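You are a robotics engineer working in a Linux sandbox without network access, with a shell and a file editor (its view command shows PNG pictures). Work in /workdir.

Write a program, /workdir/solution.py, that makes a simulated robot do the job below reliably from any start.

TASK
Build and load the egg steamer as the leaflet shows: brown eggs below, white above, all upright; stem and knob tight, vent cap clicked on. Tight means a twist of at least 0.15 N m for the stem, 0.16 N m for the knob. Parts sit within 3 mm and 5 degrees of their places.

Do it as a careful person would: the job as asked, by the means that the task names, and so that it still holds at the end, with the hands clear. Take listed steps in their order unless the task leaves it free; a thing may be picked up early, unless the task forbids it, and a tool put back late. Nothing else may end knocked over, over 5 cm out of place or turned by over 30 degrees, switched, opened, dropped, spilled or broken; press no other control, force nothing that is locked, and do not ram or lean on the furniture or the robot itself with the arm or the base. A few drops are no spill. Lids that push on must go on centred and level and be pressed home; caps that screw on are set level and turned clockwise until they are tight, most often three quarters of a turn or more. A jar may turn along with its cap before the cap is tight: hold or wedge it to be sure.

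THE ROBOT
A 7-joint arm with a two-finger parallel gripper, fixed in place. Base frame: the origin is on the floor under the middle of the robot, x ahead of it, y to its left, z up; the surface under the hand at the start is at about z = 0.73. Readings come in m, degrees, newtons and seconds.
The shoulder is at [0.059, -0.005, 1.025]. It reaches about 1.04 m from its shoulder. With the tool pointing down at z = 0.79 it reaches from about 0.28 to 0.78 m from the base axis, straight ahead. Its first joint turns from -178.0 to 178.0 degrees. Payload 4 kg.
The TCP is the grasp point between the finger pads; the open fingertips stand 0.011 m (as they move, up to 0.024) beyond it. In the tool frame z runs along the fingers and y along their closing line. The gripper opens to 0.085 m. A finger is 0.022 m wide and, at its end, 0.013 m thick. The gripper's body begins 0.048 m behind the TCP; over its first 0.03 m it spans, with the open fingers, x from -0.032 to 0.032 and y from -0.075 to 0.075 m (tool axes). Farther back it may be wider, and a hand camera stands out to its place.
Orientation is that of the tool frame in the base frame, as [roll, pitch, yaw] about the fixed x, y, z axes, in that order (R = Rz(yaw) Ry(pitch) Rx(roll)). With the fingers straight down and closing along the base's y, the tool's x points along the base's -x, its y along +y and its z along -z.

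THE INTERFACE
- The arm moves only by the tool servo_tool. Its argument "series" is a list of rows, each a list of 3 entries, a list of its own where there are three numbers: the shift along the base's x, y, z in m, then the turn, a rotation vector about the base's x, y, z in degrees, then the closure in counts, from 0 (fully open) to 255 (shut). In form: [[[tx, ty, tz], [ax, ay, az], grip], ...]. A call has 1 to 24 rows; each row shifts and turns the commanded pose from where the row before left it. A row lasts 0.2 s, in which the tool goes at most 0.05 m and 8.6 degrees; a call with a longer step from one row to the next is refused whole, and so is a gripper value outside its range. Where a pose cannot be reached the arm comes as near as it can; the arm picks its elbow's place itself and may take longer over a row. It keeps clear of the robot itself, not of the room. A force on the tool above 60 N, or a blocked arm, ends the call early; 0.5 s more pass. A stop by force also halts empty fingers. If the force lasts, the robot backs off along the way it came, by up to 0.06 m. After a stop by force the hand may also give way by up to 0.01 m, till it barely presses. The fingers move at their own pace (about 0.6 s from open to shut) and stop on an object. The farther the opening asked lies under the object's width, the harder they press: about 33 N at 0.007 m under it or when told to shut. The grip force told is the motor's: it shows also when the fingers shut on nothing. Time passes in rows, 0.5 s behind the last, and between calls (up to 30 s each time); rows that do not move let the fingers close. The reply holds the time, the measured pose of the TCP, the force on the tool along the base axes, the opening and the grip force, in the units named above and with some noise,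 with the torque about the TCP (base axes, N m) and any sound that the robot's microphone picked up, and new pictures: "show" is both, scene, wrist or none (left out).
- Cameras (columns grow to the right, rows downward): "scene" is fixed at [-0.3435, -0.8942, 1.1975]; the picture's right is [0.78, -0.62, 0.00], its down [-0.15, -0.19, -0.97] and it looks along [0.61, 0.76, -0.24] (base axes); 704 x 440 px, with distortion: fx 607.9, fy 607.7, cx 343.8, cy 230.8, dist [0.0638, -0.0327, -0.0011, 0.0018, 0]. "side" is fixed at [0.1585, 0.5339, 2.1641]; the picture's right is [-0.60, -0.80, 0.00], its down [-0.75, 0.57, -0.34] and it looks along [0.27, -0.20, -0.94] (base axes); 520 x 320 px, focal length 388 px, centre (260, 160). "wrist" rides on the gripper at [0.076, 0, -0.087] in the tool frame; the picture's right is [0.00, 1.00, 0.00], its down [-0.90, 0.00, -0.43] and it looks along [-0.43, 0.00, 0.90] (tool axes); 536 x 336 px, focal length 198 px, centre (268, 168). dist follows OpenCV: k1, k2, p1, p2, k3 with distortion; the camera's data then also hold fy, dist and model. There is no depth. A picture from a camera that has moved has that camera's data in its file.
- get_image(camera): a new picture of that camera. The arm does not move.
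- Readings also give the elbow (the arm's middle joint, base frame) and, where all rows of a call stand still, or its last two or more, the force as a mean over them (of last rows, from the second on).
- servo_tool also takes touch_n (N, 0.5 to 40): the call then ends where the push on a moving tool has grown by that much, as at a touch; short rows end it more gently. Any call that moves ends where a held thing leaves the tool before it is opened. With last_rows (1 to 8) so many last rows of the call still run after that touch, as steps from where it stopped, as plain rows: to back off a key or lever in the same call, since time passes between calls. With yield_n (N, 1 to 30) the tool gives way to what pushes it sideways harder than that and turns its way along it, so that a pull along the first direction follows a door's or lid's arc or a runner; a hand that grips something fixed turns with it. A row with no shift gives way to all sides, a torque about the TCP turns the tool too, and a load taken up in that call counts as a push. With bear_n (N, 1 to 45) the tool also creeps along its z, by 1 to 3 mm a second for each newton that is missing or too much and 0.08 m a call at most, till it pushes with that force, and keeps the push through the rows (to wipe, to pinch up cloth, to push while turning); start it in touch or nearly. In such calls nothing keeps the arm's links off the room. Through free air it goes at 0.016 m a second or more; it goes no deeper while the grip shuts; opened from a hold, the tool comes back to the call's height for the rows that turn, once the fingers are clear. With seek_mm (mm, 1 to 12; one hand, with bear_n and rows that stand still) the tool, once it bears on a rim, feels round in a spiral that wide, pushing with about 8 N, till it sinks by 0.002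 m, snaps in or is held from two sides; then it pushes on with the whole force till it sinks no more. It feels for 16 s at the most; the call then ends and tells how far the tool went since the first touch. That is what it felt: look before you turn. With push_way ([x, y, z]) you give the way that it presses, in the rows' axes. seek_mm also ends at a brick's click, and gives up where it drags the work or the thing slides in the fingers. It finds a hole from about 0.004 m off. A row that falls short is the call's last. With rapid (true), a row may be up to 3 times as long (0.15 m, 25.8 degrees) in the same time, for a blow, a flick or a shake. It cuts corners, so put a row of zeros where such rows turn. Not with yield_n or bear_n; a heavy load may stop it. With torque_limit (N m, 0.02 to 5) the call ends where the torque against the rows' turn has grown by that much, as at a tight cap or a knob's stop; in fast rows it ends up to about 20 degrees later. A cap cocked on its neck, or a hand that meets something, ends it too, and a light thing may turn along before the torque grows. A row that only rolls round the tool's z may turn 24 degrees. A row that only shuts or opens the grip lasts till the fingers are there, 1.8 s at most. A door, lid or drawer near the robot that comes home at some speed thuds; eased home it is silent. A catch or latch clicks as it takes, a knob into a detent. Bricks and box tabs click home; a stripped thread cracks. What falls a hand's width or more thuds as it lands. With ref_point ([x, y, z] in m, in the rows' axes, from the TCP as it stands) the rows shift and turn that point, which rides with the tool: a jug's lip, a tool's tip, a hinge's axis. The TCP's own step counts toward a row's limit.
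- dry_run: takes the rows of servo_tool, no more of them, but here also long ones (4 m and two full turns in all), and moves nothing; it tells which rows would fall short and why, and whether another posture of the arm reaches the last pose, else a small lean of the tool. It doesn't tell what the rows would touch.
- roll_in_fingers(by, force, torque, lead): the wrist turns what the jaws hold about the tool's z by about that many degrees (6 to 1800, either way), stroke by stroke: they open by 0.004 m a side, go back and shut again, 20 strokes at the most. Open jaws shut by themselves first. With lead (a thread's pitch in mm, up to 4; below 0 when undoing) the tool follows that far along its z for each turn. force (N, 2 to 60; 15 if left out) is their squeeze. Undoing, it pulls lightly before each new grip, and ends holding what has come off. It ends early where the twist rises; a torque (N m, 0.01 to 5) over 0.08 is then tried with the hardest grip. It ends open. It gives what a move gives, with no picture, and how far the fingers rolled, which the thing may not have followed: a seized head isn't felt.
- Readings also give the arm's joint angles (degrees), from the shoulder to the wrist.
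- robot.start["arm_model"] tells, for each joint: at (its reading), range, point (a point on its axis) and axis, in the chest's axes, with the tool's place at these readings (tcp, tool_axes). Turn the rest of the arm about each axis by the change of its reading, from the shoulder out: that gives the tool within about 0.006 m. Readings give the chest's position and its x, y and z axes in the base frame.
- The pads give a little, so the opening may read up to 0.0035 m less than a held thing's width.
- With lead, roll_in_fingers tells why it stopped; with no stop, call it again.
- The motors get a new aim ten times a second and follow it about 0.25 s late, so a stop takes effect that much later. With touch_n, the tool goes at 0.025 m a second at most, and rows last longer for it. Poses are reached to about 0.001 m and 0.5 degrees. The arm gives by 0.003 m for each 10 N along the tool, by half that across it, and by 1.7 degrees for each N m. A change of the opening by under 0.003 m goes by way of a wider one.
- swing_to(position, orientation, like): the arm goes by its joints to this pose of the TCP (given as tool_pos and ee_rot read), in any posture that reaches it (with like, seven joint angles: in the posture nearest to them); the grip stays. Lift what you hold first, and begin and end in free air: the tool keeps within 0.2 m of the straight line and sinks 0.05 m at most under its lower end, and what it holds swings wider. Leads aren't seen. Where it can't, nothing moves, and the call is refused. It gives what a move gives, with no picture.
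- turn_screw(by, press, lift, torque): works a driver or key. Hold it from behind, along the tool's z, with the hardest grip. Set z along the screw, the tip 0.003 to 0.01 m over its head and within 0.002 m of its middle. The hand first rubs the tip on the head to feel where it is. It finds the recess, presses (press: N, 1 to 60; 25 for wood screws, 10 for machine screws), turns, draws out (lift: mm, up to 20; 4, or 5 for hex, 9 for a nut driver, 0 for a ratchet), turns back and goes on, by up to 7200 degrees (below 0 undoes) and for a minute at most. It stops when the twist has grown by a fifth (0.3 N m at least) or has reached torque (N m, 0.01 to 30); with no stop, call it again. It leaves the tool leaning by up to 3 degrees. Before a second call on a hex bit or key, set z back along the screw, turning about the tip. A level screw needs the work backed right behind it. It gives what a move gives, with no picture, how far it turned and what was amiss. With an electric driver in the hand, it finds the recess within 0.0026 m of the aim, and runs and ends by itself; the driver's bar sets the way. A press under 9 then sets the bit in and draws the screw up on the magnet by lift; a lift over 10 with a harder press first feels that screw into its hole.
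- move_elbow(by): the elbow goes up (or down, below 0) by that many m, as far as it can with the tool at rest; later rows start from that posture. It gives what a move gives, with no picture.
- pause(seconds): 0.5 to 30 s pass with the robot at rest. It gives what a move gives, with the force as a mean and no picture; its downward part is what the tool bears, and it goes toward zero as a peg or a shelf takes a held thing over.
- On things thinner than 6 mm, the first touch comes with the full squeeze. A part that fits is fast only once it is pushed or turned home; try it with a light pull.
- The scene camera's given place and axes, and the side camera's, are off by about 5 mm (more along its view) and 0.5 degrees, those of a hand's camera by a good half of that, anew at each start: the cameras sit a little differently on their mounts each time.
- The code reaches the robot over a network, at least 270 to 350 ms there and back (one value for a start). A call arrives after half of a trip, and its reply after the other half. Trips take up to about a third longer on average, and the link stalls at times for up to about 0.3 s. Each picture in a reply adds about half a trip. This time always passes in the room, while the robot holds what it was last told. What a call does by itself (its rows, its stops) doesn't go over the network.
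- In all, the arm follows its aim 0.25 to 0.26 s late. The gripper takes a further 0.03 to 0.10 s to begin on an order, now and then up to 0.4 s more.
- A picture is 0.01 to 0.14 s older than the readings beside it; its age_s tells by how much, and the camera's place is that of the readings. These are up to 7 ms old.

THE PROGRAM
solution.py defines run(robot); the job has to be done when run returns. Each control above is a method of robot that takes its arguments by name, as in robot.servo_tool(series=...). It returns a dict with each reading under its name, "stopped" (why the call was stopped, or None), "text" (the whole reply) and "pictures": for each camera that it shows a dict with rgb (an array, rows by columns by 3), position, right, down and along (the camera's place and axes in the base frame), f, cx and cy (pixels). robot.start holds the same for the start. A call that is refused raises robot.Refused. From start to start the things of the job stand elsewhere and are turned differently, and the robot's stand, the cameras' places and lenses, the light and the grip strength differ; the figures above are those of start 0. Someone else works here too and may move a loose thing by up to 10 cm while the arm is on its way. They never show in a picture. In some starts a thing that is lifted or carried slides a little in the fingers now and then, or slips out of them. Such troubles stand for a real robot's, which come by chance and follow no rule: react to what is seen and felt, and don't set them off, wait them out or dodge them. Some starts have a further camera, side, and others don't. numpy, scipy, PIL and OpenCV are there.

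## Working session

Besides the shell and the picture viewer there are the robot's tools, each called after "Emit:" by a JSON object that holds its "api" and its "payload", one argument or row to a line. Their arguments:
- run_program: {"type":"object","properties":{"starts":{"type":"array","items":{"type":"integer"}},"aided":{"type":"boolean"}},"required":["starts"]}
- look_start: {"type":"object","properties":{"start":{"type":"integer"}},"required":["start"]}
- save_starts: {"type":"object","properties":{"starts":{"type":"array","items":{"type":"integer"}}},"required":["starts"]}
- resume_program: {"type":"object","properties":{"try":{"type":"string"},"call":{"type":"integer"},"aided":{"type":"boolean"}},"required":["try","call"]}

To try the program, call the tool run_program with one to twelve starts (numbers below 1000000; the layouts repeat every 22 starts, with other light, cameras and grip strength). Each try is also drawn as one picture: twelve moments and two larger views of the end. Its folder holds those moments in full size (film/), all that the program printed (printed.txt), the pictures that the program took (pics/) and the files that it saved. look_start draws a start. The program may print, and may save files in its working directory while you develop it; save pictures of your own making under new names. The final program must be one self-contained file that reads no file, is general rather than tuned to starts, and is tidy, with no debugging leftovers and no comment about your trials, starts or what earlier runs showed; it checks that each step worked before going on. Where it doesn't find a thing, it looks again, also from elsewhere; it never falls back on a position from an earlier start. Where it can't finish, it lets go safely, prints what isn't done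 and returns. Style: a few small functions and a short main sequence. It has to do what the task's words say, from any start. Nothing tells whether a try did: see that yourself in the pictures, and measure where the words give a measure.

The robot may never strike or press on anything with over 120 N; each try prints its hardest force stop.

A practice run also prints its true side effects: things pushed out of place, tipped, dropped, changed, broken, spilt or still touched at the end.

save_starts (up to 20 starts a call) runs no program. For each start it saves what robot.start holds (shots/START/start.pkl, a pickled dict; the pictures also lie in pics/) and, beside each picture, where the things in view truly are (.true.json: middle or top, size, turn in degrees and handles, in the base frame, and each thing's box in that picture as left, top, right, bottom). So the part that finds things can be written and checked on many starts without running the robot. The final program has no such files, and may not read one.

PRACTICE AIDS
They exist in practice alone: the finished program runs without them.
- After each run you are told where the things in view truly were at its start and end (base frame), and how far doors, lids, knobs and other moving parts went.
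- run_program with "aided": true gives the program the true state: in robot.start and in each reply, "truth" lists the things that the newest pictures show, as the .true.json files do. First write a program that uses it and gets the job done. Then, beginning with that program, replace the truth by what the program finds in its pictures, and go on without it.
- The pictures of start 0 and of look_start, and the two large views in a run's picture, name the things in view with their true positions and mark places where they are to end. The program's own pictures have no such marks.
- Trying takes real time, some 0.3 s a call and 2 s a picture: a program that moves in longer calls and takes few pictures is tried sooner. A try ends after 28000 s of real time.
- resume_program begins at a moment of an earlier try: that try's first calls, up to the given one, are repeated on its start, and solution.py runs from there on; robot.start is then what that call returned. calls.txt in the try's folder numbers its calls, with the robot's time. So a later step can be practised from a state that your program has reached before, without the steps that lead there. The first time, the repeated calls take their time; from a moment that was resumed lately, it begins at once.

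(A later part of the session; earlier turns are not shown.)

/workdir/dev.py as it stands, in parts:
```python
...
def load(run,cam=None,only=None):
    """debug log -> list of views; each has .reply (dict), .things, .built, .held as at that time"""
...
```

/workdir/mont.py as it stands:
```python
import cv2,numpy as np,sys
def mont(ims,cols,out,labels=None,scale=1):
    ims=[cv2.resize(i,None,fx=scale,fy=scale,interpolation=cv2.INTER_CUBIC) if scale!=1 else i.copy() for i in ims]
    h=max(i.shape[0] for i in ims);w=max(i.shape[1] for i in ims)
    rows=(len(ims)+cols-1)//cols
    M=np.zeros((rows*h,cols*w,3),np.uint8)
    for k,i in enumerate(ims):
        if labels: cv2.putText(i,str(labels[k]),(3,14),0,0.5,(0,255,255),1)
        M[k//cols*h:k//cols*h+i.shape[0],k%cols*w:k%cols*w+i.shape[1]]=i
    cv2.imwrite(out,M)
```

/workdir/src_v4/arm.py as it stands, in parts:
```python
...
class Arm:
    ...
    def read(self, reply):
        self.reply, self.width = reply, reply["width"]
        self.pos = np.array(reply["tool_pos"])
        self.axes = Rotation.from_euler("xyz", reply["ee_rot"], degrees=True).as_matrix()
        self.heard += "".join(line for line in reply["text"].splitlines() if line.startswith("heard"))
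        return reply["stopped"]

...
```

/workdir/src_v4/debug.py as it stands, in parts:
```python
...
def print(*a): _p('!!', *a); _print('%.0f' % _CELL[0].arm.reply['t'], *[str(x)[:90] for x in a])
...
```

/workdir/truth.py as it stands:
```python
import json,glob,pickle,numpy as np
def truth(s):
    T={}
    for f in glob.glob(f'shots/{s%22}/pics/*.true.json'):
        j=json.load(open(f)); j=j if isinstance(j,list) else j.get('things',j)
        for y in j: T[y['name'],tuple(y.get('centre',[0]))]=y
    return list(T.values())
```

```bash
cd /workdir && for s in 52 54; do echo "--- $s"; sed 's/ q \[[^]]*\]//' runs/028_start$s/trace.txt | awk '/step 11/{f=1} /step 13/{f=0} f' | cut -c1-230; done; ls runs/028_start52; cat runs/028_start52/printed.txt | tail -30
```

```text
--- 52
1460.5 === step 11 dome after call 629
1460.5 > locate rack
1460.5      #630 st 15  [0.4461, 0.2514, 0.9417] F [-0.2, 0.6, -0.3] Mz -0.01 w 0.0587 0.1 
1467.0      #631 st 1  [0.4461, 0.2517, 0.9402] F [0.2, 0.1, -0.4] Mz 0.01 w 0.0587 0.0 
1468.1    pic 130 locate
1468.1      #633 st 7  [0.5109, 0.0971, 0.9411] F [-1.0, -0.3, -0.2] Mz -0.02 w 0.0587 0.1 
1470.9      #634 st 1  [0.5099, 0.0988, 0.94] F [-1.0, -0.5, -0.1] Mz -0.01 w 0.0587 0.1 
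1471.9    pic 131 locate
1471.9   fit update 2v 13t q 0.73 rack [0.529  0.1958 0.8168] tilt 0.0@0 yaw -85.9 TRUE [0.529, 0.195, 0.828] yaw -87.0 tilt 0
1471.9 > locate dome
1471.9      #636 st 9  [0.6497, -0.0139, 0.991] F [-0.2, 0.5, 0.3] Mz -0.01 w 0.0587 0.1 
1475.8      #637 st 1  [0.6501, -0.0117, 0.9907] F [0.2, 0.2, 0.5] Mz -0.01 w 0.0587 0.1 
1476.8    pic 132 locate
1476.8      #639 st 7  [0.6238, -0.1738, 0.9915] F [-0.6, -0.9, -0.9] Mz 0.01 w 0.0587 0.1 
1479.6      #640 st 1  [0.623, -0.176, 0.9918] F [0.5, -0.1, -0.5] Mz 0.01 w 0.0587 0.1 
1480.7    pic 133 locate
1480.7   fit update 2v 1t q 0.87 dome [ 0.6913 -0.1032  0.7294] tilt 0.0@0 yaw -1.5 TRUE [0.691, -0.104, 0.81] yaw -83.0 tilt 0
1480.7   grasp heading 39 tilt 0
1480.7 > reach dome
1480.7      #642 st 1  [0.623, -0.1758, 0.9919] F [-0.2, 0.6, 0.0] Mz 0.02 w 0.0474 0.0 ['mean force: [-0.31, -0.04, -0.14]']
1485.6      #643 st 10  [0.6919, -0.1029, 0.9446] F [-0.2, 0.3, -0.8] Mz -0.01 w 0.0474 0.1 
1488.4      #644 st 1  [0.6906, -0.1045, 0.9446] F [0.4, -0.6, 0.2] Mz 0.0 w 0.0474 0.1 
1489.4    pic 134 reach
1489.4   fit confirm 1v 1t q 0.92 dome [ 0.6916 -0.1028  0.73  ] tilt 0.0@0 yaw -1.5 TRUE [0.691, -0.104, 0.81] yaw -83.0 tilt 0
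1489.4   fit confirm 3v 1t q 0.85 dome [ 0.6913 -0.1031  0.7293] tilt 0.0@0 yaw -2.3 TRUE [0.691, -0.104, 0.81] yaw -83.0 tilt 0
1489.4      #646 st 15 {'touch_n': 5} [0.6907, -0.1034, 0.8873] F [-0.2, 0.0, 0.7] Mz 0.01 w 0.0474 0.0 
1493.9      #647 st 1  [0.6915, -0.1026, 0.8854] F [-0.2, 0.2, 0.6] Mz -0.01 w 0.0474 0.0 
1494.9      #648 st 1  [0.6915, -0.1028, 0.8856] F [0.0, -0.5, 0.1] Mz 0.0 w 0.0474 0.0 
1495.9      #649 st 1  [0.6912, -0.1028, 0.8846] F [-0.1, 0.2, 0.5] Mz 0.01 w 0.0315 21.0 ['mean force: [-0.15, -0.11, 0.44]']
1497.9      #650 st 3  [0.689, -0.1023, 0.9458] F [-0.5, 0.0, -3.5] Mz 0.02 w 0.0315 20.5 
1499.5   place heading 11 tilt 0 1.0 seat [0.529  0.1958 0.7518]
1499.5      #651 st 24  [0.6904, -0.1042, 1.0786] F [-0.7, -0.4, -2.8] Mz 0.01 w 0.0315 20.4 ['out of reach, approached as far as the arm can: row 5 (row 5: joint 6 at its end (1 is at the shoulder); short by 0.01 m and 0.0 degree
1502.0      #652 st 5  [0.6308, -0.0677, 1.079] F [0.6, -0.7, -1.2] Mz -0.03 w 0.0315 21.2 
1504.0      #653 swing_to 0  [0.3835, 0.4136, 1.0996] F [-0.8, -0.4, -2.2] Mz 0.0 w 0.0315 20.6 
1508.0      #654 st 1  [0.3851, 0.4122, 1.0994] F [-0.6, -0.3, -3.0] Mz 0.03 w 0.0315 20.3 
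1509.1    pic 135 set_on
1509.1   held check_hold dome [0.3848 0.412  0.9441] tilt 0.1@34 yaw 1.3
1509.1   fit check_hold 1v 1t q 0.86 dome [0.3848 0.412  0.9451] tilt 0.3@114 yaw 1.2 TRUE [0.384, 0.412, 1.025] yaw -80.0 tilt 0
1509.1   fit check_hold 1v 1t q 0.82 dome [0.3848 0.412  0.9446] tilt 0.3@147 yaw 1.3 TRUE [0.384, 0.412, 1.025] yaw -80.0 tilt 0
1509.1   fit check_hold 1v 1t q 0.84 dome [0.3847 0.412  0.9455] tilt 0.4@91 yaw 1.3 TRUE [0.384, 0.412, 1.025] yaw -80.0 tilt 0
1509.1   fit check_hold 1v 1t q 0.58 dome [0.3848 0.412  0.9436] tilt 0.5@-178 yaw 1.3 TRUE [0.384, 0.412, 1.025] yaw -80.0 tilt 0
1509.1   fit check_hold 1v 1t q 0.82 dome [0.39   0.4155 0.9452] tilt 2.6@-153 yaw 1.2 TRUE [0.384, 0.412, 1.025] yaw -80.0 tilt 0
1509.1   fit check_hold 1v 1t q 0.39 dome [0.3909 0.4159 0.9377] tilt 4.8@-45 yaw 1.3 TRUE [0.384, 0.412, 1.025] yaw -80.0 tilt 0
1509.1   fit check_hold 1v 1t q 0.77 dome [0.3904 0.4157 0.9457] tilt 2.6@-153 yaw 1.2 TRUE [0.384, 0.412, 1.025] yaw -80.0 tilt 0
1509.1   fit check_hold 1v 1t q 0.05 dome [0.3906 0.4159 0.9303] tilt 0.2@-33 yaw 1.2 TRUE [0.384, 0.412, 1.025] yaw -80.0 tilt 0
1509.1   fit check_hold 1v 1t q 0.83 dome [0.3795 0.4085 0.9453] tilt 2.7@40 yaw 1.3 TRUE [0.384, 0.412, 1.025] yaw -80.0 tilt 0
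1509.1   fit check_hold 1v 1t q 0.79 dome [0.3799 0.4087 0.9448] tilt 2.4@41 yaw 1.2 TRUE [0.384, 0.412, 1.025] yaw -80.0 tilt 0
1509.1   fit check_hold 1v 1t q 0.19 dome [0.3795 0.4084 0.9508] tilt 4.2@3 yaw 1.3 TRUE [0.384, 0.412, 1.025] yaw -80.0 tilt 0
1509.1   fit check_hold 1v 1t q 0.33 dome [0.3797 0.4086 0.9405] tilt 0.8@52 yaw 1.2 TRUE [0.384, 0.412, 1.025] yaw -80.0 tilt 0
1509.1   fit confirm 1v 13t q 0.81 rack [0.5292 0.1959 0.8168] tilt 0.0@0 yaw -86.0 TRUE [0.529, 0.195, 0.828] yaw -87.0 tilt 0
1509.1   fit confirm 3v 13t q 0.74 rack [0.529  0.1958 0.8168] tilt 0.0@0 yaw -85.9 TRUE [0.529, 0.195, 0.828] yaw -87.0 tilt 0
1509.1   fit confirm 3v 1t q 0.81 rack [0.529  0.1959 0.8167] tilt 0.0@0 yaw -85.7 TRUE [0.529, 0.195, 0.828] yaw -87.0 tilt 0
1509.1      #656 st 9  [0.5287, 0.1942, 1.0989] F [0.1, -0.8, -2.6] Mz -0.03 w 0.0315 21.0 
1514.0      #657 st 3  [0.5293, 0.1947, 1.0245] F [-0.3, -0.4, -1.9] Mz 0.01 w 0.0315 21.3 
1515.5      #658 st 1  [0.5295, 0.1946, 1.0234] F [-0.3, 0.1, -2.6] Mz 0.01 w 0.0315 20.0 
1516.5      #659 st 1  [0.5295, 0.1946, 1.0232] F [0.1, 0.0, -2.7] Mz 0.01 w 0.0315 20.4 
1517.5      #660 st 24 {'touch_n': 3} [0.5304, 0.195, 0.9884] F [-0.5, -0.3, -2.5] Mz -0.05 w 0.0315 20.8 
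1523.1      #661 st 24 {'touch_n': 3} [0.5302, 0.1952, 0.9527] F [0.1, -0.3, -2.8] Mz -0.02 w 0.0315 20.4 
1528.7      #662 st 24 {'touch_n': 3} [0.5302, 0.1945, 0.9166] F [0.2, 0.1, -3.7] Mz 0.03 w 0.0315 20.5 
1534.4      #663 st 15 {'touch_n': 3} [0.5306, 0.1954, 0.9074] F [0.3, 0.7, -1.9] Mz 0.01 w 0.0315 20.7 ['stopped in row 9: TOUCH']
1537.0   held release dome [0.5305 0.1969 0.7531] tilt 0.4@-117 yaw 1.1
1537.0      #664 st 1  [0.5301, 0.195, 0.9075] F [0.2, -0.3, -0.4] Mz 0.03 w 0.0473 0.0 ['mean force: [0.08, 0.02, -0.33]']
1538.2      #665 st 3  [0.5295, 0.1948, 0.9676] F [-0.3, 0.2, 1.1] Mz 0.02 w 0.0473 0.1 
1539.7 === step 12 vent cap after call 665
1539.7 > locate dome
1539.7      #666 st 5  [0.4464, 0.2515, 1.0129] F [0.4, 0.0, -0.4] Mz 0.0 w 0.0473 0.0 
1541.6      #667 st 1  [0.4461, 0.2505, 1.0129] F [0.3, -0.7, -0.6] Mz 0.02 w 0.0473 0.1 
1542.6    pic 136 locate
1542.6      #669 st 7  [0.5102, 0.0975, 1.0119] F [-0.9, -0.1, 0.3] Mz 0.0 w 0.0473 0.0 
1545.3      #670 st 1  [0.5097, 0.0984, 1.0133] F [-0.2, -0.3, -0.1] Mz -0.02 w 0.0473 0.0 
1546.3    pic 137 locate
1546.3   fit update 2v 1t q 0.86 dome [0.5299 0.1962 0.7516] tilt 0.0@0 yaw -1.1 TRUE [0.53, 0.196, 0.832] yaw -80.0 tilt 0
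1546.3 > locate vent cap
1546.3      #672 st 7  [0.4015, 0.0906, 0.962] F [0.1, 0.6, 0.0] Mz 0.02 w 0.0473 0.0 
1549.2      #673 st 1  [0.4008, 0.0913, 0.9618] F [0.0, -1.0, -0.1] Mz -0.03 w 0.0473 0.0 
1550.2    pic 138 locate
1550.2      #675 st 10  [0.3749, -0.1564, 0.961] F [0.5, -0.4, -0.4] Mz -0.01 w 0.0473 0.1 
1553.5      #676 st 1  [0.3757, -0.1581, 0.9612] F [0.3, 1.1, -0.4] Mz -0.02 w 0.0473 0.1 
1554.6    pic 139 locate
1554.6   fit update 2v 1t q 0.88 vent cap [ 0.4329 -0.0383  0.7298] tilt 0.0@0 yaw -1.4 TRUE [0.433, -0.039, 0.737] yaw -141.0 tilt 0
1554.6   grasp heading -4 tilt 10
1554.6 > reach vent cap
1554.6      #678 st 1  [0.3755, -0.1585, 0.9612] F [0.7, 0.3, -0.4] Mz -0.02 w 0.0466 0.0 ['mean force: [0.08, -0.03, 0.04]']
1560.0      #679 st 7  [0.4601, -0.0445, 0.9618] F [1.6, -0.7, 0.0] Mz 0.0 w 0.0466 0.0 
1562.2      #680 st 5  [0.4386, -0.038, 0.8183] F [0.2, 0.0, 0.9] Mz 0.02 w 0.0466 0.0 
1564.0    pic 140 reach
1564.0   fit confirm 1v 1t q 0.87 vent cap [ 0.4328 -0.0386  0.7293] tilt 0.0@0 yaw -1.4 TRUE [0.433, -0.039, 0.737] yaw -141.0 tilt 0
1564.0   fit confirm 3v 1t q 0.86 vent cap [ 0.4329 -0.0385  0.7294] tilt 0.0@0 yaw -2.0 TRUE [0.433, -0.039, 0.737] yaw -141.0 tilt 0
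1564.0      #682 st 15 {'touch_n': 5} [0.434, -0.0404, 0.7613] F [-0.1, -1.2, -0.3] Mz 0.02 w 0.0466 0.1 
1568.5      #683 st 1  [0.4362, -0.0386, 0.7581] F [-0.7, -0.2, 0.9] Mz 0.04 w 0.0466 0.1 
1569.5      #684 st 1  [0.4367, -0.0394, 0.757] F [0.7, -1.5, 0.8] Mz 0.0 w 0.0466 0.0 
1570.5      #685 st 1  [0.436, -0.0386, 0.758] F [0.2, 0.2, 0.4] Mz 0.0 w 0.0466 0.0 
1571.5      #686 st 1  [0.4361, -0.0387, 0.758] F [-0.1, -0.1, 0.1] Mz 0.01 w 0.0295 20.2 ['mean force: [-0.11, 0.23, 0.03]']
1573.3      #687 st 3  [0.4358, -0.0386, 0.818] F [-0.7, 0.6, 1.0] Mz 0.0 w 0.0295 20.6 
1574.9   place heading -29 tilt 10 1.0 seat [0.5299 0.1962 0.9051]
1574.9      #688 st 16  [0.5358, 0.1952, 0.9867] F [0.1, -0.1, -0.5] Mz -0.01 w 0.0295 20.1 
1579.1      #689 st 1  [0.5325, 0.1954, 0.9708] F [0.6, -0.1, -0.7] Mz -0.02 w 0.0295 20.8 
1580.3    pic 141 set_on
1580.3   held check_hold vent cap [0.5293 0.1958 0.9422] tilt 0.1@-7 yaw 1.3
1580.3   fit check_hold 1v 1t q 0.87 vent cap [0.529  0.196  0.9422] tilt 0.8@31 yaw 1.4 TRUE [0.529, 0.196, 0.95] yaw -139.0 tilt 0
1580.3   fit check_hold 1v 1t q 0.84 vent cap [0.527  0.1962 0.9404] tilt 3.4@-0 yaw 1.4 TRUE [0.529, 0.196, 0.95] yaw -139.0 tilt 0
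1580.3   fit check_hold 1v 1t q 0.77 vent cap [0.5315 0.1958 0.9446] tilt 2.8@163 yaw 1.4 TRUE [0.529, 0.196, 0.95] yaw -139.0 tilt 0
1580.3   fit check_hold 1v 1t q 0.63 vent cap [0.525  0.1963 0.9384] tilt 5.6@-6 yaw 1.4 TRUE [0.529, 0.196, 0.95] yaw -139.0 tilt 0
1580.3   fit check_hold 1v 1t q 0.81 vent cap [0.531  0.1959 0.944 ] tilt 2.2@165 yaw 1.4 TRUE [0.529, 0.196, 0.95] yaw -139.0 tilt 0
1580.3   fit check_hold 1v 1t q 0.06 vent cap [0.5306 0.1956 0.9372] tilt 1.9@-178 yaw 1.3 TRUE [0.529, 0.196, 0.95] yaw -139.0 tilt 0
1580.3   fit check_hold 1v 1t q 0.68 vent cap [0.5339 0.1954 0.9469] tilt 5.8@170 yaw 1.4 TRUE [0.529, 0.196, 0.95] yaw -139.0 tilt 0
1580.3   fit check_hold 1v 1t q 0.10 vent cap [0.5324 0.1953 0.9281] tilt 0.5@-148 yaw 1.3 TRUE [0.529, 0.196, 0.95] yaw -139.0 tilt 0
1580.3   fit check_hold 1v 1t q 0.86 vent cap [0.5274 0.1962 0.9408] tilt 3.2@1 yaw 1.4 TRUE [0.529, 0.196, 0.95] yaw -139.0 tilt 0
1580.3   fit check_hold 1v 1t q 0.76 vent cap [0.5254 0.1963 0.9389] tilt 5.7@-7 yaw 1.4 TRUE [0.529, 0.196, 0.95] yaw -139.0 tilt 0
1580.3   fit check_hold 1v 1t q 0.85 vent cap [0.5294 0.196  0.9426] tilt 0.5@69 yaw 1.4 TRUE [0.529, 0.196, 0.95] yaw -139.0 tilt 0
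1580.3   fit check_hold 1v 1t q 0.36 vent cap [0.5219 0.1966 0.9359] tilt 6.1@-8 yaw 1.4 TRUE [0.529, 0.196, 0.95] yaw -139.0 tilt 0
1580.3   fit confirm 1v 1t q 0.94 dome [0.5302 0.196  0.7519] tilt 0.0@0 yaw -1.1 TRUE [0.53, 0.196, 0.832] yaw -80.0 tilt 0
1580.3   fit confirm 3v 1t q 0.86 dome [0.5299 0.1961 0.7515] tilt 0.0@0 yaw -1.4 TRUE [0.53, 0.196, 0.832] yaw -80.0 tilt 0
1580.3      #691 st 1  [0.5334, 0.1949, 0.9467] F [-0.2, -0.3, -0.8] Mz 0.0 w 0.0295 20.5 
1582.4      #692 st 1  [0.5332, 0.195, 0.9423] F [-0.7, 0.5, 0.6] Mz 0.0 w 0.0295 20.9 
1583.4      #693 st 1  [0.5324, 0.1958, 0.9431] F [0.4, -1.1, -0.3] Mz 0.01 w 0.0295 20.3 
1584.4      #694 st 1  [0.5325, 0.1957, 0.943] F [0.6, 0.0, 0.0] Mz 0.02 w 0.0295 20.3 
1585.5      #695 st 15 {'touch_n': 3} [0.5334, 0.196, 0.9339] F [0.1, -0.2, -0.2] Mz -0.01 w 0.0295 20.4 ['stopped in row 9: TOUCH']
1588.0   held release vent cap [0.5304 0.1968 0.9053] tilt 0.2@166 yaw 1.4
1588.0      #696 st 1  [0.5327, 0.1951, 0.9339] F [-0.9, -0.3, -0.3] Mz -0.01 w 0.0463 0.1 ['mean force: [-0.18, 0.39, 0.21]']
1589.3      #697 st 3  [0.5342, 0.1953, 0.9925] F [-0.5, 0.5, -0.6] Mz -0.01 w 0.0463 0.1 
--- 54
1537.5 === step 11 dome after call 644
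1537.5 > locate rack
1537.5      #645 st 16  [0.3684, 0.1455, 0.9393] F [0.2, 0.1, -0.1] Mz -0.01 w 0.0589 0.0 
1544.3      #646 st 1  [0.3693, 0.145, 0.9418] F [0.0, 0.2, 0.1] Mz 0.0 w 0.0589 0.2 
1545.4    pic 132 locate
1545.4      #648 st 7  [0.4023, -0.0149, 0.9388] F [0.2, 0.9, 0.2] Mz 0.01 w 0.0589 0.1 
1548.3      #649 st 1  [0.402, -0.0174, 0.9419] F [-0.6, 0.3, -0.8] Mz -0.02 w 0.0589 0.0 
1549.4    pic 133 locate
1549.4   fit update 2v 13t q 0.61 rack [0.4398 0.0743 0.8177] tilt 0.0@0 yaw -2.8 TRUE [0.439, 0.074, 0.828] yaw -94.0 tilt 0
1549.4 > locate dome
1549.4      #651 st 8  [0.5426, -0.0737, 0.992] F [1.0, -0.3, -1.2] Mz -0.02 w 0.0589 0.0 
1553.1      #652 st 1  [0.5449, -0.0693, 0.993] F [-0.7, -0.6, -0.1] Mz 0.0 w 0.0589 0.1 
1554.2    pic 134 locate
1554.2      #654 st 7  [0.4914, -0.2274, 0.992] F [-0.8, -0.7, 0.7] Mz -0.04 w 0.0589 0.1 
1557.1      #655 st 1  [0.4934, -0.2267, 0.992] F [0.2, 0.4, -1.1] Mz -0.01 w 0.0589 0.1 
1558.2    pic 135 locate
1558.2   fit update 2v 1t q 0.87 dome [ 0.5713 -0.1664  0.731 ] tilt 0.0@0 yaw 5.7 TRUE [0.571, -0.166, 0.81] yaw 82.0 tilt 0
1558.2   grasp heading 18 tilt 0
1558.2 > reach dome
1558.2      #657 st 1  [0.4936, -0.2264, 0.992] F [0.1, -0.1, 0.3] Mz 0.04 w 0.0476 0.2 ['mean force: [-0.33, 0.02, -0.44]']
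1563.7      #658 st 6  [0.5707, -0.168, 0.9451] F [-0.3, 0.9, 0.1] Mz 0.04 w 0.0476 0.0 
1565.8      #659 st 1  [0.5714, -0.1667, 0.9471] F [-0.4, 0.1, 0.5] Mz 0.0 w 0.0476 0.0 
1566.8    pic 136 reach
1566.8   fit confirm 1v 1t q 0.89 dome [ 0.5712 -0.1665  0.7303] tilt 0.0@0 yaw 5.7 TRUE [0.571, -0.166, 0.81] yaw 82.0 tilt 0
1566.8   fit confirm 3v 1t q 0.86 dome [ 0.5713 -0.1664  0.7308] tilt 0.0@0 yaw 6.4 TRUE [0.571, -0.166, 0.81] yaw 82.0 tilt 0
1566.8      #661 st 15 {'touch_n': 5} [0.5718, -0.1645, 0.8905] F [0.7, -0.4, -0.2] Mz 0.03 w 0.0476 0.0 
1571.4      #662 st 1  [0.5731, -0.1663, 0.8875] F [0.1, 0.1, -0.7] Mz 0.02 w 0.0476 0.1 
1572.5      #663 st 1  [0.572, -0.1652, 0.8864] F [-0.2, -0.2, -0.2] Mz 0.0 w 0.0476 0.1 
1573.6      #664 st 1  [0.5714, -0.1667, 0.8866] F [0.8, 0.1, 0.3] Mz 0.01 w 0.0476 0.0 
1574.7      #665 st 1  [0.5715, -0.1666, 0.8868] F [0.1, 0.5, 0.5] Mz 0.01 w 0.0318 27.7 ['mean force: [0.15, 0.05, 0.2]']
1576.5      #666 st 3  [0.571, -0.1664, 0.9456] F [0.7, -0.5, -3.0] Mz 0.03 w 0.0318 27.9 
1578.1   place heading -6 tilt 0 1.0 seat [0.4398 0.0743 0.7527]
1578.1      #667 st 10  [0.4626, -0.1855, 1.1026] F [0.2, -0.3, -2.3] Mz -0.01 w 0.0318 28.2 
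1581.1      #668 st 1  [0.4625, -0.1867, 1.0974] F [-0.2, -0.5, -2.1] Mz 0.0 w 0.0318 27.8 
1582.2    pic 137 set_on
1582.2   held check_hold dome [ 0.462  -0.1861  0.9414] tilt 0.2@-59 yaw 11.5
1582.2   fit check_hold 1v 1t q 0.98 dome [ 0.4621 -0.1861  0.9404] tilt 0.3@-110 yaw 11.5 TRUE [0.462, -0.186, 1.02] yaw 87.0 tilt 0
1582.2   fit check_hold 1v 1t q 0.96 dome [ 0.4621 -0.1861  0.9401] tilt 0.3@-127 yaw 11.4 TRUE [0.462, -0.186, 1.02] yaw 87.0 tilt 0
1582.2   fit check_hold 1v 1t q 0.95 dome [ 0.462  -0.1861  0.9408] tilt 0.2@-71 yaw 11.5 TRUE [0.462, -0.186, 1.02] yaw 87.0 tilt 0
1582.2   fit check_hold 1v 1t q 0.87 dome [ 0.462  -0.1861  0.9397] tilt 0.4@-139 yaw 11.5 TRUE [0.462, -0.186, 1.02] yaw 87.0 tilt 0
1582.2   fit check_hold 1v 1t q 0.97 dome [ 0.4684 -0.1856  0.9406] tilt 2.8@-170 yaw 11.5 TRUE [0.462, -0.186, 1.02] yaw 87.0 tilt 0
1582.2   fit check_hold 1v 1t q 0.96 dome [ 0.468  -0.1856  0.9403] tilt 2.7@-170 yaw 11.5 TRUE [0.462, -0.186, 1.02] yaw 87.0 tilt 0
1582.2   fit check_hold 1v 1t q 0.95 dome [ 0.4689 -0.1855  0.9409] tilt 2.8@-170 yaw 11.5 TRUE [0.462, -0.186, 1.02] yaw 87.0 tilt 0
1582.2   fit check_hold 1v 1t q 0.49 dome [ 0.4674 -0.1856  0.9294] tilt 7.6@-173 yaw 11.4 TRUE [0.462, -0.186, 1.02] yaw 87.0 tilt 0
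1582.2   fit check_hold 1v 1t q 0.95 dome [ 0.4557 -0.1867  0.9408] tilt 2.6@0 yaw 11.5 TRUE [0.462, -0.186, 1.02] yaw 87.0 tilt 0
1582.2   fit check_hold 1v 1t q 0.93 dome [ 0.4561 -0.1866  0.9403] tilt 2.3@-1 yaw 11.5 TRUE [0.462, -0.186, 1.02] yaw 87.0 tilt 0
1582.2   fit check_hold 1v 1t q 0.15 dome [ 0.455  -0.1867  0.9485] tilt 2.4@105 yaw 11.5 TRUE [0.462, -0.186, 1.02] yaw 87.0 tilt 0
1582.2   fit check_hold 1v 1t q 0.84 dome [ 0.4564 -0.1866  0.9398] tilt 2.1@-1 yaw 11.5 TRUE [0.462, -0.186, 1.02] yaw 87.0 tilt 0
1582.2   fit confirm 1v 13t q 0.73 rack [0.4403 0.0738 0.8184] tilt 0.0@0 yaw -2.7 TRUE [0.439, 0.074, 0.828] yaw -94.0 tilt 0
1582.2   fit confirm 3v 13t q 0.63 rack [0.4398 0.0743 0.8177] tilt 0.0@0 yaw -2.8 TRUE [0.439, 0.074, 0.828] yaw -94.0 tilt 0
1582.2   fit confirm 3v 1t q 0.64 rack [0.4403 0.0744 0.8178] tilt 0.0@0 yaw -2.7 TRUE [0.439, 0.074, 0.828] yaw -94.0 tilt 0
1582.2      #670 st 10  [0.4402, 0.0739, 1.0985] F [-0.9, -0.1, -2.4] Mz -0.01 w 0.0318 27.9 
1587.8      #671 st 3  [0.4413, 0.0736, 1.0272] F [0.3, 0.7, -3.9] Mz 0.02 w 0.0318 27.2 
1589.3      #672 st 1  [0.4407, 0.0753, 1.029] F [-0.4, -0.4, -2.0] Mz 0.01 w 0.0318 27.5 
1590.6      #673 st 1  [0.4417, 0.0755, 1.0273] F [-0.2, -0.3, -3.0] Mz 0.02 w 0.0318 27.6 
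1591.6      #674 st 24 {'touch_n': 3} [0.442, 0.0752, 0.9912] F [-0.4, 0.1, -3.0] Mz 0.0 w 0.0318 27.1 
1597.3      #675 st 24 {'touch_n': 3} [0.4425, 0.0761, 0.9566] F [-0.2, 0.0, -1.9] Mz -0.02 w 0.0318 27.3 
1603.0      #676 st 24 {'touch_n': 3} [0.4424, 0.077, 0.9212] F [0.1, -0.3, -2.9] Mz 0.0 w 0.0318 27.3 
1608.7      #677 st 15 {'touch_n': 3} [0.443, 0.0762, 0.9091] F [0.0, 0.0, -1.0] Mz 0.05 w 0.0318 27.7 ['stopped in row 9: TOUCH']
1611.4   held release dome [0.4419 0.0754 0.7521] tilt 0.3@59 yaw 11.3
1611.4      #678 st 1  [0.4431, 0.0763, 0.9092] F [0.1, 0.2, 0.6] Mz 0.0 w 0.0466 0.0 ['mean force: [0.1, -0.19, -0.64]']
1612.7      #679 st 3  [0.4427, 0.077, 0.9692] F [0.0, 0.2, 0.5] Mz 0.02 w 0.0473 0.1 
1614.2 === step 12 vent cap after call 679
1614.2 > locate dome
1614.2      #680 st 5  [0.3701, 0.1432, 1.0121] F [-0.8, 0.3, -0.9] Mz 0.01 w 0.0473 0.0 
1616.2      #681 st 1  [0.371, 0.1451, 1.0159] F [-0.4, -0.1, -0.3] Mz 0.01 w 0.0473 0.1 
1617.2    pic 138 locate
1617.2      #683 st 7  [0.3993, -0.016, 1.0121] F [0.1, -0.7, 1.0] Mz 0.0 w 0.0473 0.1 
1620.3      #684 st 1  [0.4027, -0.0174, 1.0136] F [0.0, -0.1, -0.8] Mz 0.03 w 0.0473 0.0 
1621.3    pic 139 locate
1621.3   fit update 2v 1t q 0.85 dome [0.4425 0.0762 0.7522] tilt 0.0@0 yaw 14.9 TRUE [0.442, 0.076, 0.832] yaw 87.0 tilt 0
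1621.3 > locate vent cap
1621.3      #686 st 9  [0.3299, 0.0155, 0.9635] F [-0.5, 0.2, -0.1] Mz -0.01 w 0.0469 0.1 
1624.9      #687 st 1  [0.329, 0.0158, 0.9625] F [-0.1, -0.4, -0.4] Mz 0.02 w 0.0469 0.1 
1626.0    pic 140 locate
1626.0      #689 st 10  [0.2283, -0.2119, 0.9633] F [0.6, 0.1, -0.6] Mz 0.04 w 0.0472 0.1 
1629.5      #690 st 1  [0.2281, -0.2116, 0.9619] F [0.0, -0.2, 0.0] Mz -0.01 w 0.0468 0.1 
1630.6    pic 141 locate
1630.6   fit update 2v 1t q 0.89 vent cap [ 0.3192 -0.1163  0.731 ] tilt 0.0@0 yaw 2.4 TRUE [0.319, -0.116, 0.737] yaw 32.0 tilt 0
1630.6   grasp heading 24 tilt 20
1630.6 > reach vent cap
1630.6      #692 st 1  [0.2282, -0.2117, 0.962] F [0.5, -0.1, -1.1] Mz 0.0 w 0.0468 0.1 ['mean force: [0.04, 0.01, 0.17]']
1635.7      #693 st 13  [0.3772, -0.1156, 0.9619] F [0.5, 0.8, 0.0] Mz -0.03 w 0.0475 0.1 
1639.2      #694 st 6  [0.3261, -0.1168, 0.8208] F [0.4, -0.5, 0.4] Mz -0.01 w 0.0466 0.0 
1641.2    pic 142 reach
1641.2   fit confirm 1v 1t q 0.87 vent cap [ 0.3185 -0.1162  0.7299] tilt 0.0@0 yaw 2.4 TRUE [0.319, -0.116, 0.737] yaw 32.0 tilt 0
1641.2   fit confirm 3v 1t q 0.84 vent cap [ 0.3192 -0.1162  0.7306] tilt 0.0@0 yaw 2.8 TRUE [0.319, -0.116, 0.737] yaw 32.0 tilt 0
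1641.2      #696 st 15 {'touch_n': 5} [0.3256, -0.1156, 0.7618] F [-0.4, 1.2, 0.3] Mz 0.02 w 0.0466 0.0 
1645.8      #697 st 1  [0.3258, -0.1169, 0.7599] F [-0.5, -0.3, -0.2] Mz -0.04 w 0.0466 0.1 
1647.0      #698 st 1  [0.3264, -0.116, 0.7591] F [-1.6, 0.1, 0.9] Mz -0.02 w 0.0466 0.1 
1648.1      #699 st 1  [0.3263, -0.116, 0.7592] F [0.2, 0.2, 0.0] Mz 0.0 w 0.0301 21.5 ['mean force: [0.11, 0.01, -0.45]']
1649.4      #700 st 2  [0.3261, -0.1176, 0.8199] F [-0.1, 0.0, -0.7] Mz 0.02 w 0.0301 20.6 
1650.7   place heading -17 tilt 20 1.0 seat [0.4425 0.0762 0.9057]
1650.7      #701 st 14  [0.4571, 0.0771, 0.9853] F [0.3, 0.0, 0.0] Mz 0.01 w 0.0301 21.0 
1654.5      #702 st 1  [0.4483, 0.0742, 0.9718] F [0.6, 0.2, -0.6] Mz 0.02 w 0.0301 21.3 
1655.7    pic 143 set_on
1655.7   held check_hold vent cap [0.4413 0.075  0.9432] tilt 0.3@131 yaw -3.4
1655.7   fit check_hold 1v 1t q 0.94 vent cap [0.4413 0.075  0.9438] tilt 1.9@0 yaw -3.4 TRUE [0.441, 0.075, 0.95] yaw 26.0 tilt 0
1655.7   fit check_hold 1v 1t q 0.94 vent cap [0.4385 0.0753 0.9419] tilt 4.8@-3 yaw -3.4 TRUE [0.441, 0.075, 0.95] yaw 26.0 tilt 0
1655.7   fit check_hold 1v 1t q 0.84 vent cap [0.4445 0.0747 0.9461] tilt 1.2@155 yaw -3.4 TRUE [0.441, 0.075, 0.95] yaw 26.0 tilt 0
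1655.7   fit check_hold 1v 1t q 0.79 vent cap [0.4354 0.0757 0.9398] tilt 7.7@-3 yaw -3.4 TRUE [0.441, 0.075, 0.95] yaw 26.0 tilt 0
1655.7   fit check_hold 1v 1t q 0.89 vent cap [0.4435 0.0748 0.9454] tilt 0.3@151 yaw -3.4 TRUE [0.441, 0.075, 0.95] yaw 26.0 tilt 0
1655.7   fit check_hold 1v 1t q 0.11 vent cap [0.4441 0.0747 0.9356] tilt 1.2@163 yaw -3.4 TRUE [0.441, 0.075, 0.95] yaw 26.0 tilt 0
1655.7   fit check_hold 1v 1t q 0.75 vent cap [0.4472 0.0744 0.9479] tilt 3.4@167 yaw -3.4 TRUE [0.441, 0.075, 0.95] yaw 26.0 tilt 0
1655.7   fit check_hold 1v 1t q 0.10 vent cap [0.44   0.0751 0.9307] tilt 2.3@170 yaw -3.5 TRUE [0.441, 0.075, 0.95] yaw 26.0 tilt 0
1655.7   fit check_hold 1v 1t q 0.95 vent cap [0.4392 0.0752 0.9424] tilt 4.0@-3 yaw -3.4 TRUE [0.441, 0.075, 0.95] yaw 26.0 tilt 0
1655.7   fit check_hold 1v 1t q 0.85 vent cap [0.4363 0.0756 0.9404] tilt 7.1@-3 yaw -3.4 TRUE [0.441, 0.075, 0.95] yaw 26.0 tilt 0
1655.7   fit check_hold 1v 1t q 0.15 vent cap [0.4351 0.0755 0.9574] tilt 2.2@-0 yaw -3.4 TRUE [0.441, 0.075, 0.95] yaw 26.0 tilt 0
1655.7   fit check_hold 1v 1t q 0.61 vent cap [0.4331 0.0759 0.9382] tilt 9.7@-4 yaw -3.4 TRUE [0.441, 0.075, 0.95] yaw 26.0 tilt 0
1655.7   fit confirm 1v 1t q 0.80 dome [0.4424 0.0762 0.7517] tilt 0.0@0 yaw 14.9 TRUE [0.442, 0.076, 0.832] yaw 87.0 tilt 0
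1655.7   fit confirm 3v 1t q 0.83 dome [0.4425 0.0762 0.752 ] tilt 0.0@0 yaw 15.6 TRUE [0.442, 0.076, 0.832] yaw 87.0 tilt 0
1655.7      #704 st 1  [0.4505, 0.0749, 0.9474] F [-0.4, -0.5, -0.2] Mz 0.01 w 0.0301 20.7 
1657.9      #705 st 1  [0.4464, 0.0757, 0.9429] F [0.2, -1.0, 0.7] Mz -0.01 w 0.0301 21.1 
1659.0      #706 st 1  [0.4479, 0.0749, 0.9432] F [0.4, 0.9, 0.3] Mz 0.02 w 0.0301 21.6 
1660.1      #707 st 1  [0.4484, 0.0758, 0.942] F [0.3, 0.8, 0.1] Mz -0.01 w 0.0301 20.7 
1661.2      #708 st 1  [0.448, 0.0758, 0.9432] F [0.7, 0.1, -1.0] Mz 0.04 w 0.0301 21.4 
1662.3      #709 st 1  [0.4493, 0.0753, 0.9441] F [0.4, -1.0, -0.3] Mz 0.02 w 0.0301 20.9 
1663.4      #710 st 1  [0.4479, 0.0759, 0.9427] F [-0.6, 0.4, 1.1] Mz 0.04 w 0.0301 21.4 
1664.5      #711 st 1  [0.4492, 0.0752, 0.9429] F [0.0, -1.2, 0.0] Mz 0.02 w 0.0301 21.4 
1665.6      #712 st 15 {'touch_n': 3} [0.4489, 0.0754, 0.9351] F [0.4, 0.3, 0.3] Mz -0.04 w 0.0301 21.4 ['stopped in row 8: TOUCH']
1668.1   held release vent cap [0.4428 0.0762 0.9069] tilt 0.1@-126 yaw -3.4
1668.1      #713 st 1  [0.4489, 0.0754, 0.935] F [0.3, -0.4, -0.1] Mz 0.0 w 0.0454 0.1 ['mean force: [0.14, -0.34, 0.43]']
1669.4      #714 st 3  [0.4469, 0.0742, 0.9963] F [0.3, 0.3, 0.0] Mz 0.03 w 0.0454 0.2 
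calls.txt
film
film.png
log.pkl
pics
printed.txt
solution.py
states.pkl
trace.txt
1608 Setback: the vent cap is not on the dome
1624 Setback: the vent cap is not on the dome
1636 Setback: the vent cap is not on the dome
1650 Setback: the vent cap is not on the dome
1665 Setback: the vent cap is not on the dome
1665 Not done: pressing the vent cap home
wall 2893
```

```bash
cd /workdir && for d in runs/022_* runs/028_*; do echo "--- $d"; grep -n '!!' $d/trace.txt | grep -v 'vent cap is not on' | cut -c1-120 | head -8; done 2>&1 | head -120; cat t25.py | head -30
```

```text
--- runs/022_start45
87: 159.4 !! the pan is not where it was; trying again
105: 182.1 !! the pan is not where it was; trying again
123: 204.8 !! the pan is not where it was; trying again
141: 227.8 !! the pan is not where it was; giving up
143: 227.8 !! Not done: lower rack, lining up the lower rack, stem, tightening the stem, brown eggs, upper rack, lining 
--- runs/022_start46
74: 137.9 !! the rack is not where it was; trying again
--- runs/022_start47
942:1548.8 !! the dome did not come to rest in its place; trying again
979:1623.9 !! the dome did not come to rest in its place; trying again
984:1629.7 !! the arm was stopped (stopped in row 18: the held thing left the tool; the commanded pose is now the measur
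1041:1696.0 !! not found: dome; giving up
1044:1699.7 !! Not done: dome, vent cap, pressing the vent cap home
--- runs/022_start48
455: 725.7 !! the rack has left the fingers; trying again
797:1357.5 !! the white egg is not where it was; trying again
--- runs/022_start49
--- runs/022_start50
94: 170.6 !! the fingers did not get the rack; trying again
--- runs/022_start51
245: 452.4 !! the arm was stopped (stopped in row 2: the held thing left the tool; the commanded pose is now the measure
--- runs/022_start58
517: 798.4 !! the brown egg is not where it was; trying again
545: 826.7 !! the brown egg is not where it was; trying again
813:1342.3 !! the white egg has left the fingers; trying again
--- runs/028_start44
73: 147.3 !! Setback: the rack is not where it was
763: 952.2 !! Setback: the knob did not come to rest in its place
792: 993.2 !! Setback: the rack is not to be seen
1312:1774.9 !! Not done: pressing the vent cap home
--- runs/028_start52
1240:1664.7 !! Not done: pressing the vent cap home
--- runs/028_start53
1119:1593.3 !! Not done: pressing the vent cap home
--- runs/028_start54
--- runs/028_start55
74: 149.0 !! Setback: the rack is not where it was
--- runs/028_start56
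1135:1603.3 !! Not done: pressing the vent cap home
--- runs/028_start57
497: 634.4 !! Setback: the brown egg did not come to rest in its hole
859: 989.9 !! Setback: the brown egg is not where it was
887:1019.1 !! Setback: the brown egg is not where it was
915:1047.2 !! Setback: the brown egg is not where it was
943:1075.2 !! Setback: the brown egg is not where it was
971:1103.1 !! Setback: the brown egg is not where it was
972:1103.1 !! Setback: a step kept failing
1000:1131.7 !! Setback: the brown egg is not where it was
--- runs/028_start59
509: 710.5 !! Setback: the brown egg has left the fingers
1077:1487.5 !! Setback: the white egg has left the fingers
--- runs/028_start60
919:1343.3 !! Setback: the white egg is not where it was
963:1395.9 !! Setback: the white egg is not to be seen
1022:1474.2 !! Setback: not found: white egg
1081:1558.1 !! Setback: not found: white egg
1140:1642.2 !! Setback: not found: white egg
1141:1642.2 !! Setback: a step kept failing
1200:1725.0 !! Setback: not found: white egg
1259:1807.1 !! Setback: not found: white egg
--- runs/028_start61
452: 657.3 !! Setback: the arm was stopped (stopped in row 2: the held thing left the tool; the commanded pose is now th
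494: 710.2 !! Setback: the fingers did not get the brown egg
946:1167.5 !! Setback: the knob did not come to rest in its place
1048:1222.7 !! Setback: the knob did not come to rest in its place
1147:1275.5 !! Setback: the knob did not come to rest in its place
1520:1853.8 !! Setback: the arm was stopped (stopped in row 8: the held thing left the tool; the commanded pose is now t
--- runs/028_start62
1000:1189.5 !! Setback: the brown eggs do not all stand upright
1551:1746.2 !! Setback: the brown eggs do not all stand upright
--- runs/028_start63
736:1098.2 !! Setback: the arm was stopped (stopped in row 8: the held thing left the tool; the commanded pose is now th
# true slides in the tool frame
from dev import *
H={'rack':.011,'stem':.039,'knob':.0105,'vent cap':.0075,'dome':.08,'brown egg':.0023,'white egg':.0023}
tot={}
for f in sorted(glob.glob('runs/02[28]_*/log.pkl')):
    L=pickle.load(open(f,'rb'));first=None;src=None;last=None
    for i,r in enumerate(L):
        if not r['in_hand']: continue
        n,a,b=r['in_hand'];P,R=pose_of(r['pose'])
        key=tuple(r['source'][0])
        if key!=src: src=key;first=(a,b);last=np.zeros(3);tot[n]=tot.get(n,0)+1;R0=r['source'][1]
        c=P+R@(first[0]+first[1][:,2]*H[n])
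        T=[u for u in r['truth'] or [] if u['name']==NAME.get(n,n)]
        if not T: continue
        t=min(T,key=lambda u:np.linalg.norm(np.array(u['centre'])-c));d=(np.array(t['centre'])-c)*1000
        if np.linalg.norm(d@R-last)>2.8:
            print(f[5:16],i,r['tag'],n,'tool',(d@R).round(1),'world',d.round(1),'hand tilt %.0f grasp tilt %.0f'%(between(R[:,2],-UP),between(R0[:,2],-UP)),'true tilt',t['tilt'],'prior tilt %.0f'%between((R@first[1])[:,2],UP),'w',r['pose']['width']);last=d@R
    del L
print(tot)
```

```bash
cd /workdir && timeout 500 python3 t25.py | cut -c1-200; for s in 61 63; do grep -n -B6 -A14 'held thing left' runs/028_start$s/trace.txt | sed 's/ q \[[^]]*\]//' | grep -v 'fit check_hold' | cut -c1-190 | tail -22; done
```

```text
022_start47 134 locate dome tool [-0.9 -0.2  4.6] world [-0.9 -0.1 -4.6] hand tilt 0 grasp tilt 0 true tilt 1 prior tilt 0 w 0.0315
022_start47 135 locate dome tool [-0.3 -0.1  9.9] world [-0.3 -0.  -9.9] hand tilt 0 grasp tilt 0 true tilt 1 prior tilt 0 w 0.0315
022_start47 136 set_on dome tool [ 0.4  0.6 14.6] world [  0.6   0.5 -14.6] hand tilt 1 grasp tilt 0 true tilt 0 prior tilt 0 w 0.0312
022_start49 82 seat_egg brown egg tool [-0.2 -0.5  2.8] world [-0.3  0.9 -2.6] hand tilt 12 grasp tilt 10 true tilt 2 prior tilt 0 w 0.0429
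022_start58 114 set_on knob tool [ 1.6  0.3 -2.5] world [1.4 0.8 2.5] hand tilt 0 grasp tilt 0 true tilt 0 prior tilt 0 w 0.0277
028_start52 109 seat_egg white egg tool [ 3.8 -0.2  7.2] world [-0.6  6.1 -5.4] hand tilt 21 grasp tilt 21 true tilt 2 prior tilt 0 w 0.0418
028_start56 96 seat_egg white egg tool [-2.1  0.1  5. ] world [-0.8  1.9 -5. ] hand tilt 0 grasp tilt 0 true tilt 0 prior tilt 0 w 0.0423
028_start60 113 seat_egg white egg tool [ 3.4 -0.3 -1.2] world [-1.3 -3.1  1.2] hand tilt 0 grasp tilt 0 true tilt 1 prior tilt 0 w 0.0422
028_start62 80 seat_egg brown egg tool [-1.5 -0.   2.4] world [-1.   1.  -2.5] hand tilt 2 grasp tilt 0 true tilt 2 prior tilt 0 w 0.0432
028_start62 100 seat_egg brown egg tool [-1.7  0.   2.5] world [-1.   1.4 -2.5] hand tilt 0 grasp tilt 0 true tilt 2 prior tilt 0 w 0.043
028_start62 120 seat_egg brown egg tool [-1.7 -0.4  2.4] world [-0.6  1.6 -2.4] hand tilt 0 grasp tilt 0 true tilt 3 prior tilt 0 w 0.0427
028_start62 130 seat_egg brown egg tool [-1.2 -0.3  2.9] world [-0.6  1.  -2.9] hand tilt 5 grasp tilt 0 true tilt 3 prior tilt 0 w 0.0423
028_start62 166 seat_egg brown egg tool [-1.3 -0.3  2.7] world [-0.5  1.3 -2.7] hand tilt 0 grasp tilt 0 true tilt 1 prior tilt 0 w 0.0428
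028_start62 186 seat_egg brown egg tool [-1.2  0.1  3.5] world [-0.8  0.9 -3.5] hand tilt 0 grasp tilt 0 true tilt 3 prior tilt 0 w 0.0429
028_start63 132 set_on dome tool [-0.   0.   3.2] world [ 0.  -0.  -3.2] hand tilt 0 grasp tilt 0 true tilt 0 prior tilt 0 w 0.0316
{'rack': 38, 'stem': 19, 'brown egg': 106, 'knob': 18, 'white egg': 78, 'dome': 17, 'vent cap': 16}
1513-1844.1      #797 st 1  [0.5745, -0.1877, 0.8846] F [0.7, 0.0, 0.4] Mz 0.0 w 0.0482 0.1 
1514-1845.9      #798 st 1  [0.5745, -0.1877, 0.8847] F [-0.5, 0.0, 0.1] Mz 0.01 w 0.0482 0.1 
1515-1847.0      #799 st 1  [0.5745, -0.1878, 0.8859] F [-0.3, -0.2, -0.3] Mz -0.01 w 0.0482 0.0 
1516-1848.1      #800 st 1  [0.5745, -0.1878, 0.8859] F [-0.2, -0.4, 2.7] Mz 0.11 w 0.0317 23.7 ['mean force: [-0.11, 0.01, 0.17]']
1517-1850.0      #801 st 2  [0.5726, -0.188, 0.9451] F [-0.2, 0.0, -3.5] Mz -0.03 w 0.0317 23.0 
1518-1851.3   place heading -16 tilt 0 1.0 seat [0.4633 0.0674 0.7521]
1519:1851.3      #802 st 11  [0.564, -0.1913, 1.1023] F [0.3, -0.9, 0.2] Mz -0.02 w 0.024 0.3 ['stopped in row 8: the held thing left the tool']
1520:1853.8 !! Setback: the arm was stopped (stopped in row 8: the held thing left the tool; the commanded pose is now the measured one)
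1521-1853.8 > recover
1522-1853.8      #803 st 1  [0.5657, -0.1894, 1.1004] F [1.4, -0.6, 0.9] Mz 0.0 w 0.0339 0.1 ['mean force: [0.12, 0.32, 0.05]']
1523-1855.1 > locate dome
1524-1855.1      #804 st 7  [0.5436, -0.0926, 0.962] F [0.1, -0.4, -0.3] Mz -0.02 w 0.0339 0.1 
1525-1857.5      #805 st 1  [0.5437, -0.0928, 0.9622] F [-0.6, -0.4, 0.2] Mz 0.01 w 0.0339 0.0 
1526-1858.6    pic 175 locate
1527-1858.6      #807 st 7  [0.4836, -0.2475, 0.9607] F [-0.2, 0.5, 0.3] Mz -0.01 w 0.0339 0.0 
1528-1861.6      #808 st 1  [0.4853, -0.2467, 0.961] F [0.1, -0.2, -0.1] Mz 0.03 w 0.0339 0.1 
1529-1862.6    pic 176 locate
1530-1862.6   fit update 2v 1t q 0.08 dome [ 0.5673 -0.188   0.7007] tilt 0.1@-1 yaw -3.2 TRUE [0.557, -0.212, 0.81] yaw 100.0 tilt 0
1531-1862.6   search dome ['dome [ 0.5573 -0.2116  0.7298] tilt 0.0@0 yaw -0.6']
1532-1862.6 > locate rack
1533-1862.6      #810 st 17  [0.3958, 0.14, 0.9413] F [-0.1, 0.4, -0.1] Mz -0.02 w 0.0339 0.0 
1534-1867.9      #811 st 1  [0.3948, 0.1396, 0.9411] F [0.0, -0.2, 0.2] Mz 0.02 w 0.0339 0.0 
729-1089.3      #449 st 1  [0.4992, 0.321, 0.7766] F [0.1, 0.6, -0.1] Mz 0.01 w 0.0587 0.0 
730-1090.3      #450 st 1  [0.5001, 0.3206, 0.7754] F [0.1, -0.4, 0.2] Mz -0.03 w 0.0587 0.0 
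731-1091.3      #451 st 1  [0.4987, 0.3206, 0.7757] F [-0.3, -0.2, -0.1] Mz 0.02 w 0.0587 0.0 
732-1092.3      #452 st 1  [0.499, 0.3206, 0.7764] F [0.1, 0.2, -0.7] Mz 0.02 w 0.0423 12.7 ['mean force: [0.09, -0.14, 0.1]']
733-1094.0      #453 st 3  [0.4993, 0.3213, 0.8361] F [0.1, -0.4, -1.6] Mz 0.01 w 0.0423 12.2 
734-1095.5   place heading -101 tilt 1 1.0 seat [0.448  0.1696 0.8339]
735:1095.5      #454 st 23  [0.4998, 0.3147, 0.9553] F [0.3, 0.5, 0.7] Mz 0.03 w 0.0377 0.0 ['heard: thud', 'stopped in row 8: the held thing left the tool']
736:1098.2 !! Setback: the arm was stopped (stopped in row 8: the held thing left the tool; the commanded pose is now the measured one)
737-1098.2 > recover
738-1098.2      #455 st 1  [0.499, 0.3148, 0.9555] F [0.4, 0.8, -0.1] Mz -0.04 w 0.048 0.1 ['mean force: [0.04, -0.01, 0.21]']
739-1099.7 > locate white egg
740-1099.7      #456 st 8  [0.3874, 0.3956, 0.9409] F [0.0, 0.8, 0.2] Mz 0.04 w 0.048 0.1 
741-1102.1      #457 st 1  [0.3884, 0.3951, 0.9403] F [-0.3, -0.1, 0.3] Mz -0.02 w 0.048 0.0 
742-1103.1    pic 96 locate
743-1103.1      #459 st 10  [0.5385, 0.1841, 0.9407] F [0.5, -0.3, 1.3] Mz 0.0 w 0.048 0.0 
744-1106.5      #460 st 1  [0.5391, 0.1837, 0.9401] F [0.1, 0.5, 1.3] Mz -0.05 w 0.048 0.1 
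745-1107.5    pic 97 locate
746-1107.5   fit update 2v 1t q 0.09 white egg [0.4921 0.3154 0.7013] tilt 1.4@-58 yaw -0.3 TRUE [0.492, 0.315, 0.766] yaw -107.0 tilt 44
747-1107.5   search white egg ['white egg [0.4921 0.3168 0.7647] tilt 43.2@-109 yaw -7.4']
748-1107.5   search white egg []
749-1107.5 > seat_egg white egg
750-1107.5 > locate rack
```

```bash
cd /workdir && cat > t31.py <<'EOF'
# check_hold on the recorded in-hand pictures, against the truth
from dev import *
import types
if len(sys.argv)>1: exec(open(sys.argv[1]).read())
H={'rack':.011,'stem':.039,'knob':.0105,'vent cap':.0075,'dome':.08,'brown egg':.0023,'white egg':.0023}
D=pickle.load(open('v/held.pkl','rb'));print(type(D),len(D),type(D[0]),(D[0].keys() if isinstance(D[0],dict) else [type(x) for x in D[0]]))
EOF
python3 t31.py
```

```text
<class 'list'> 345 <class 'tuple'> [<class 'str'>, <class 'dict'>]
```

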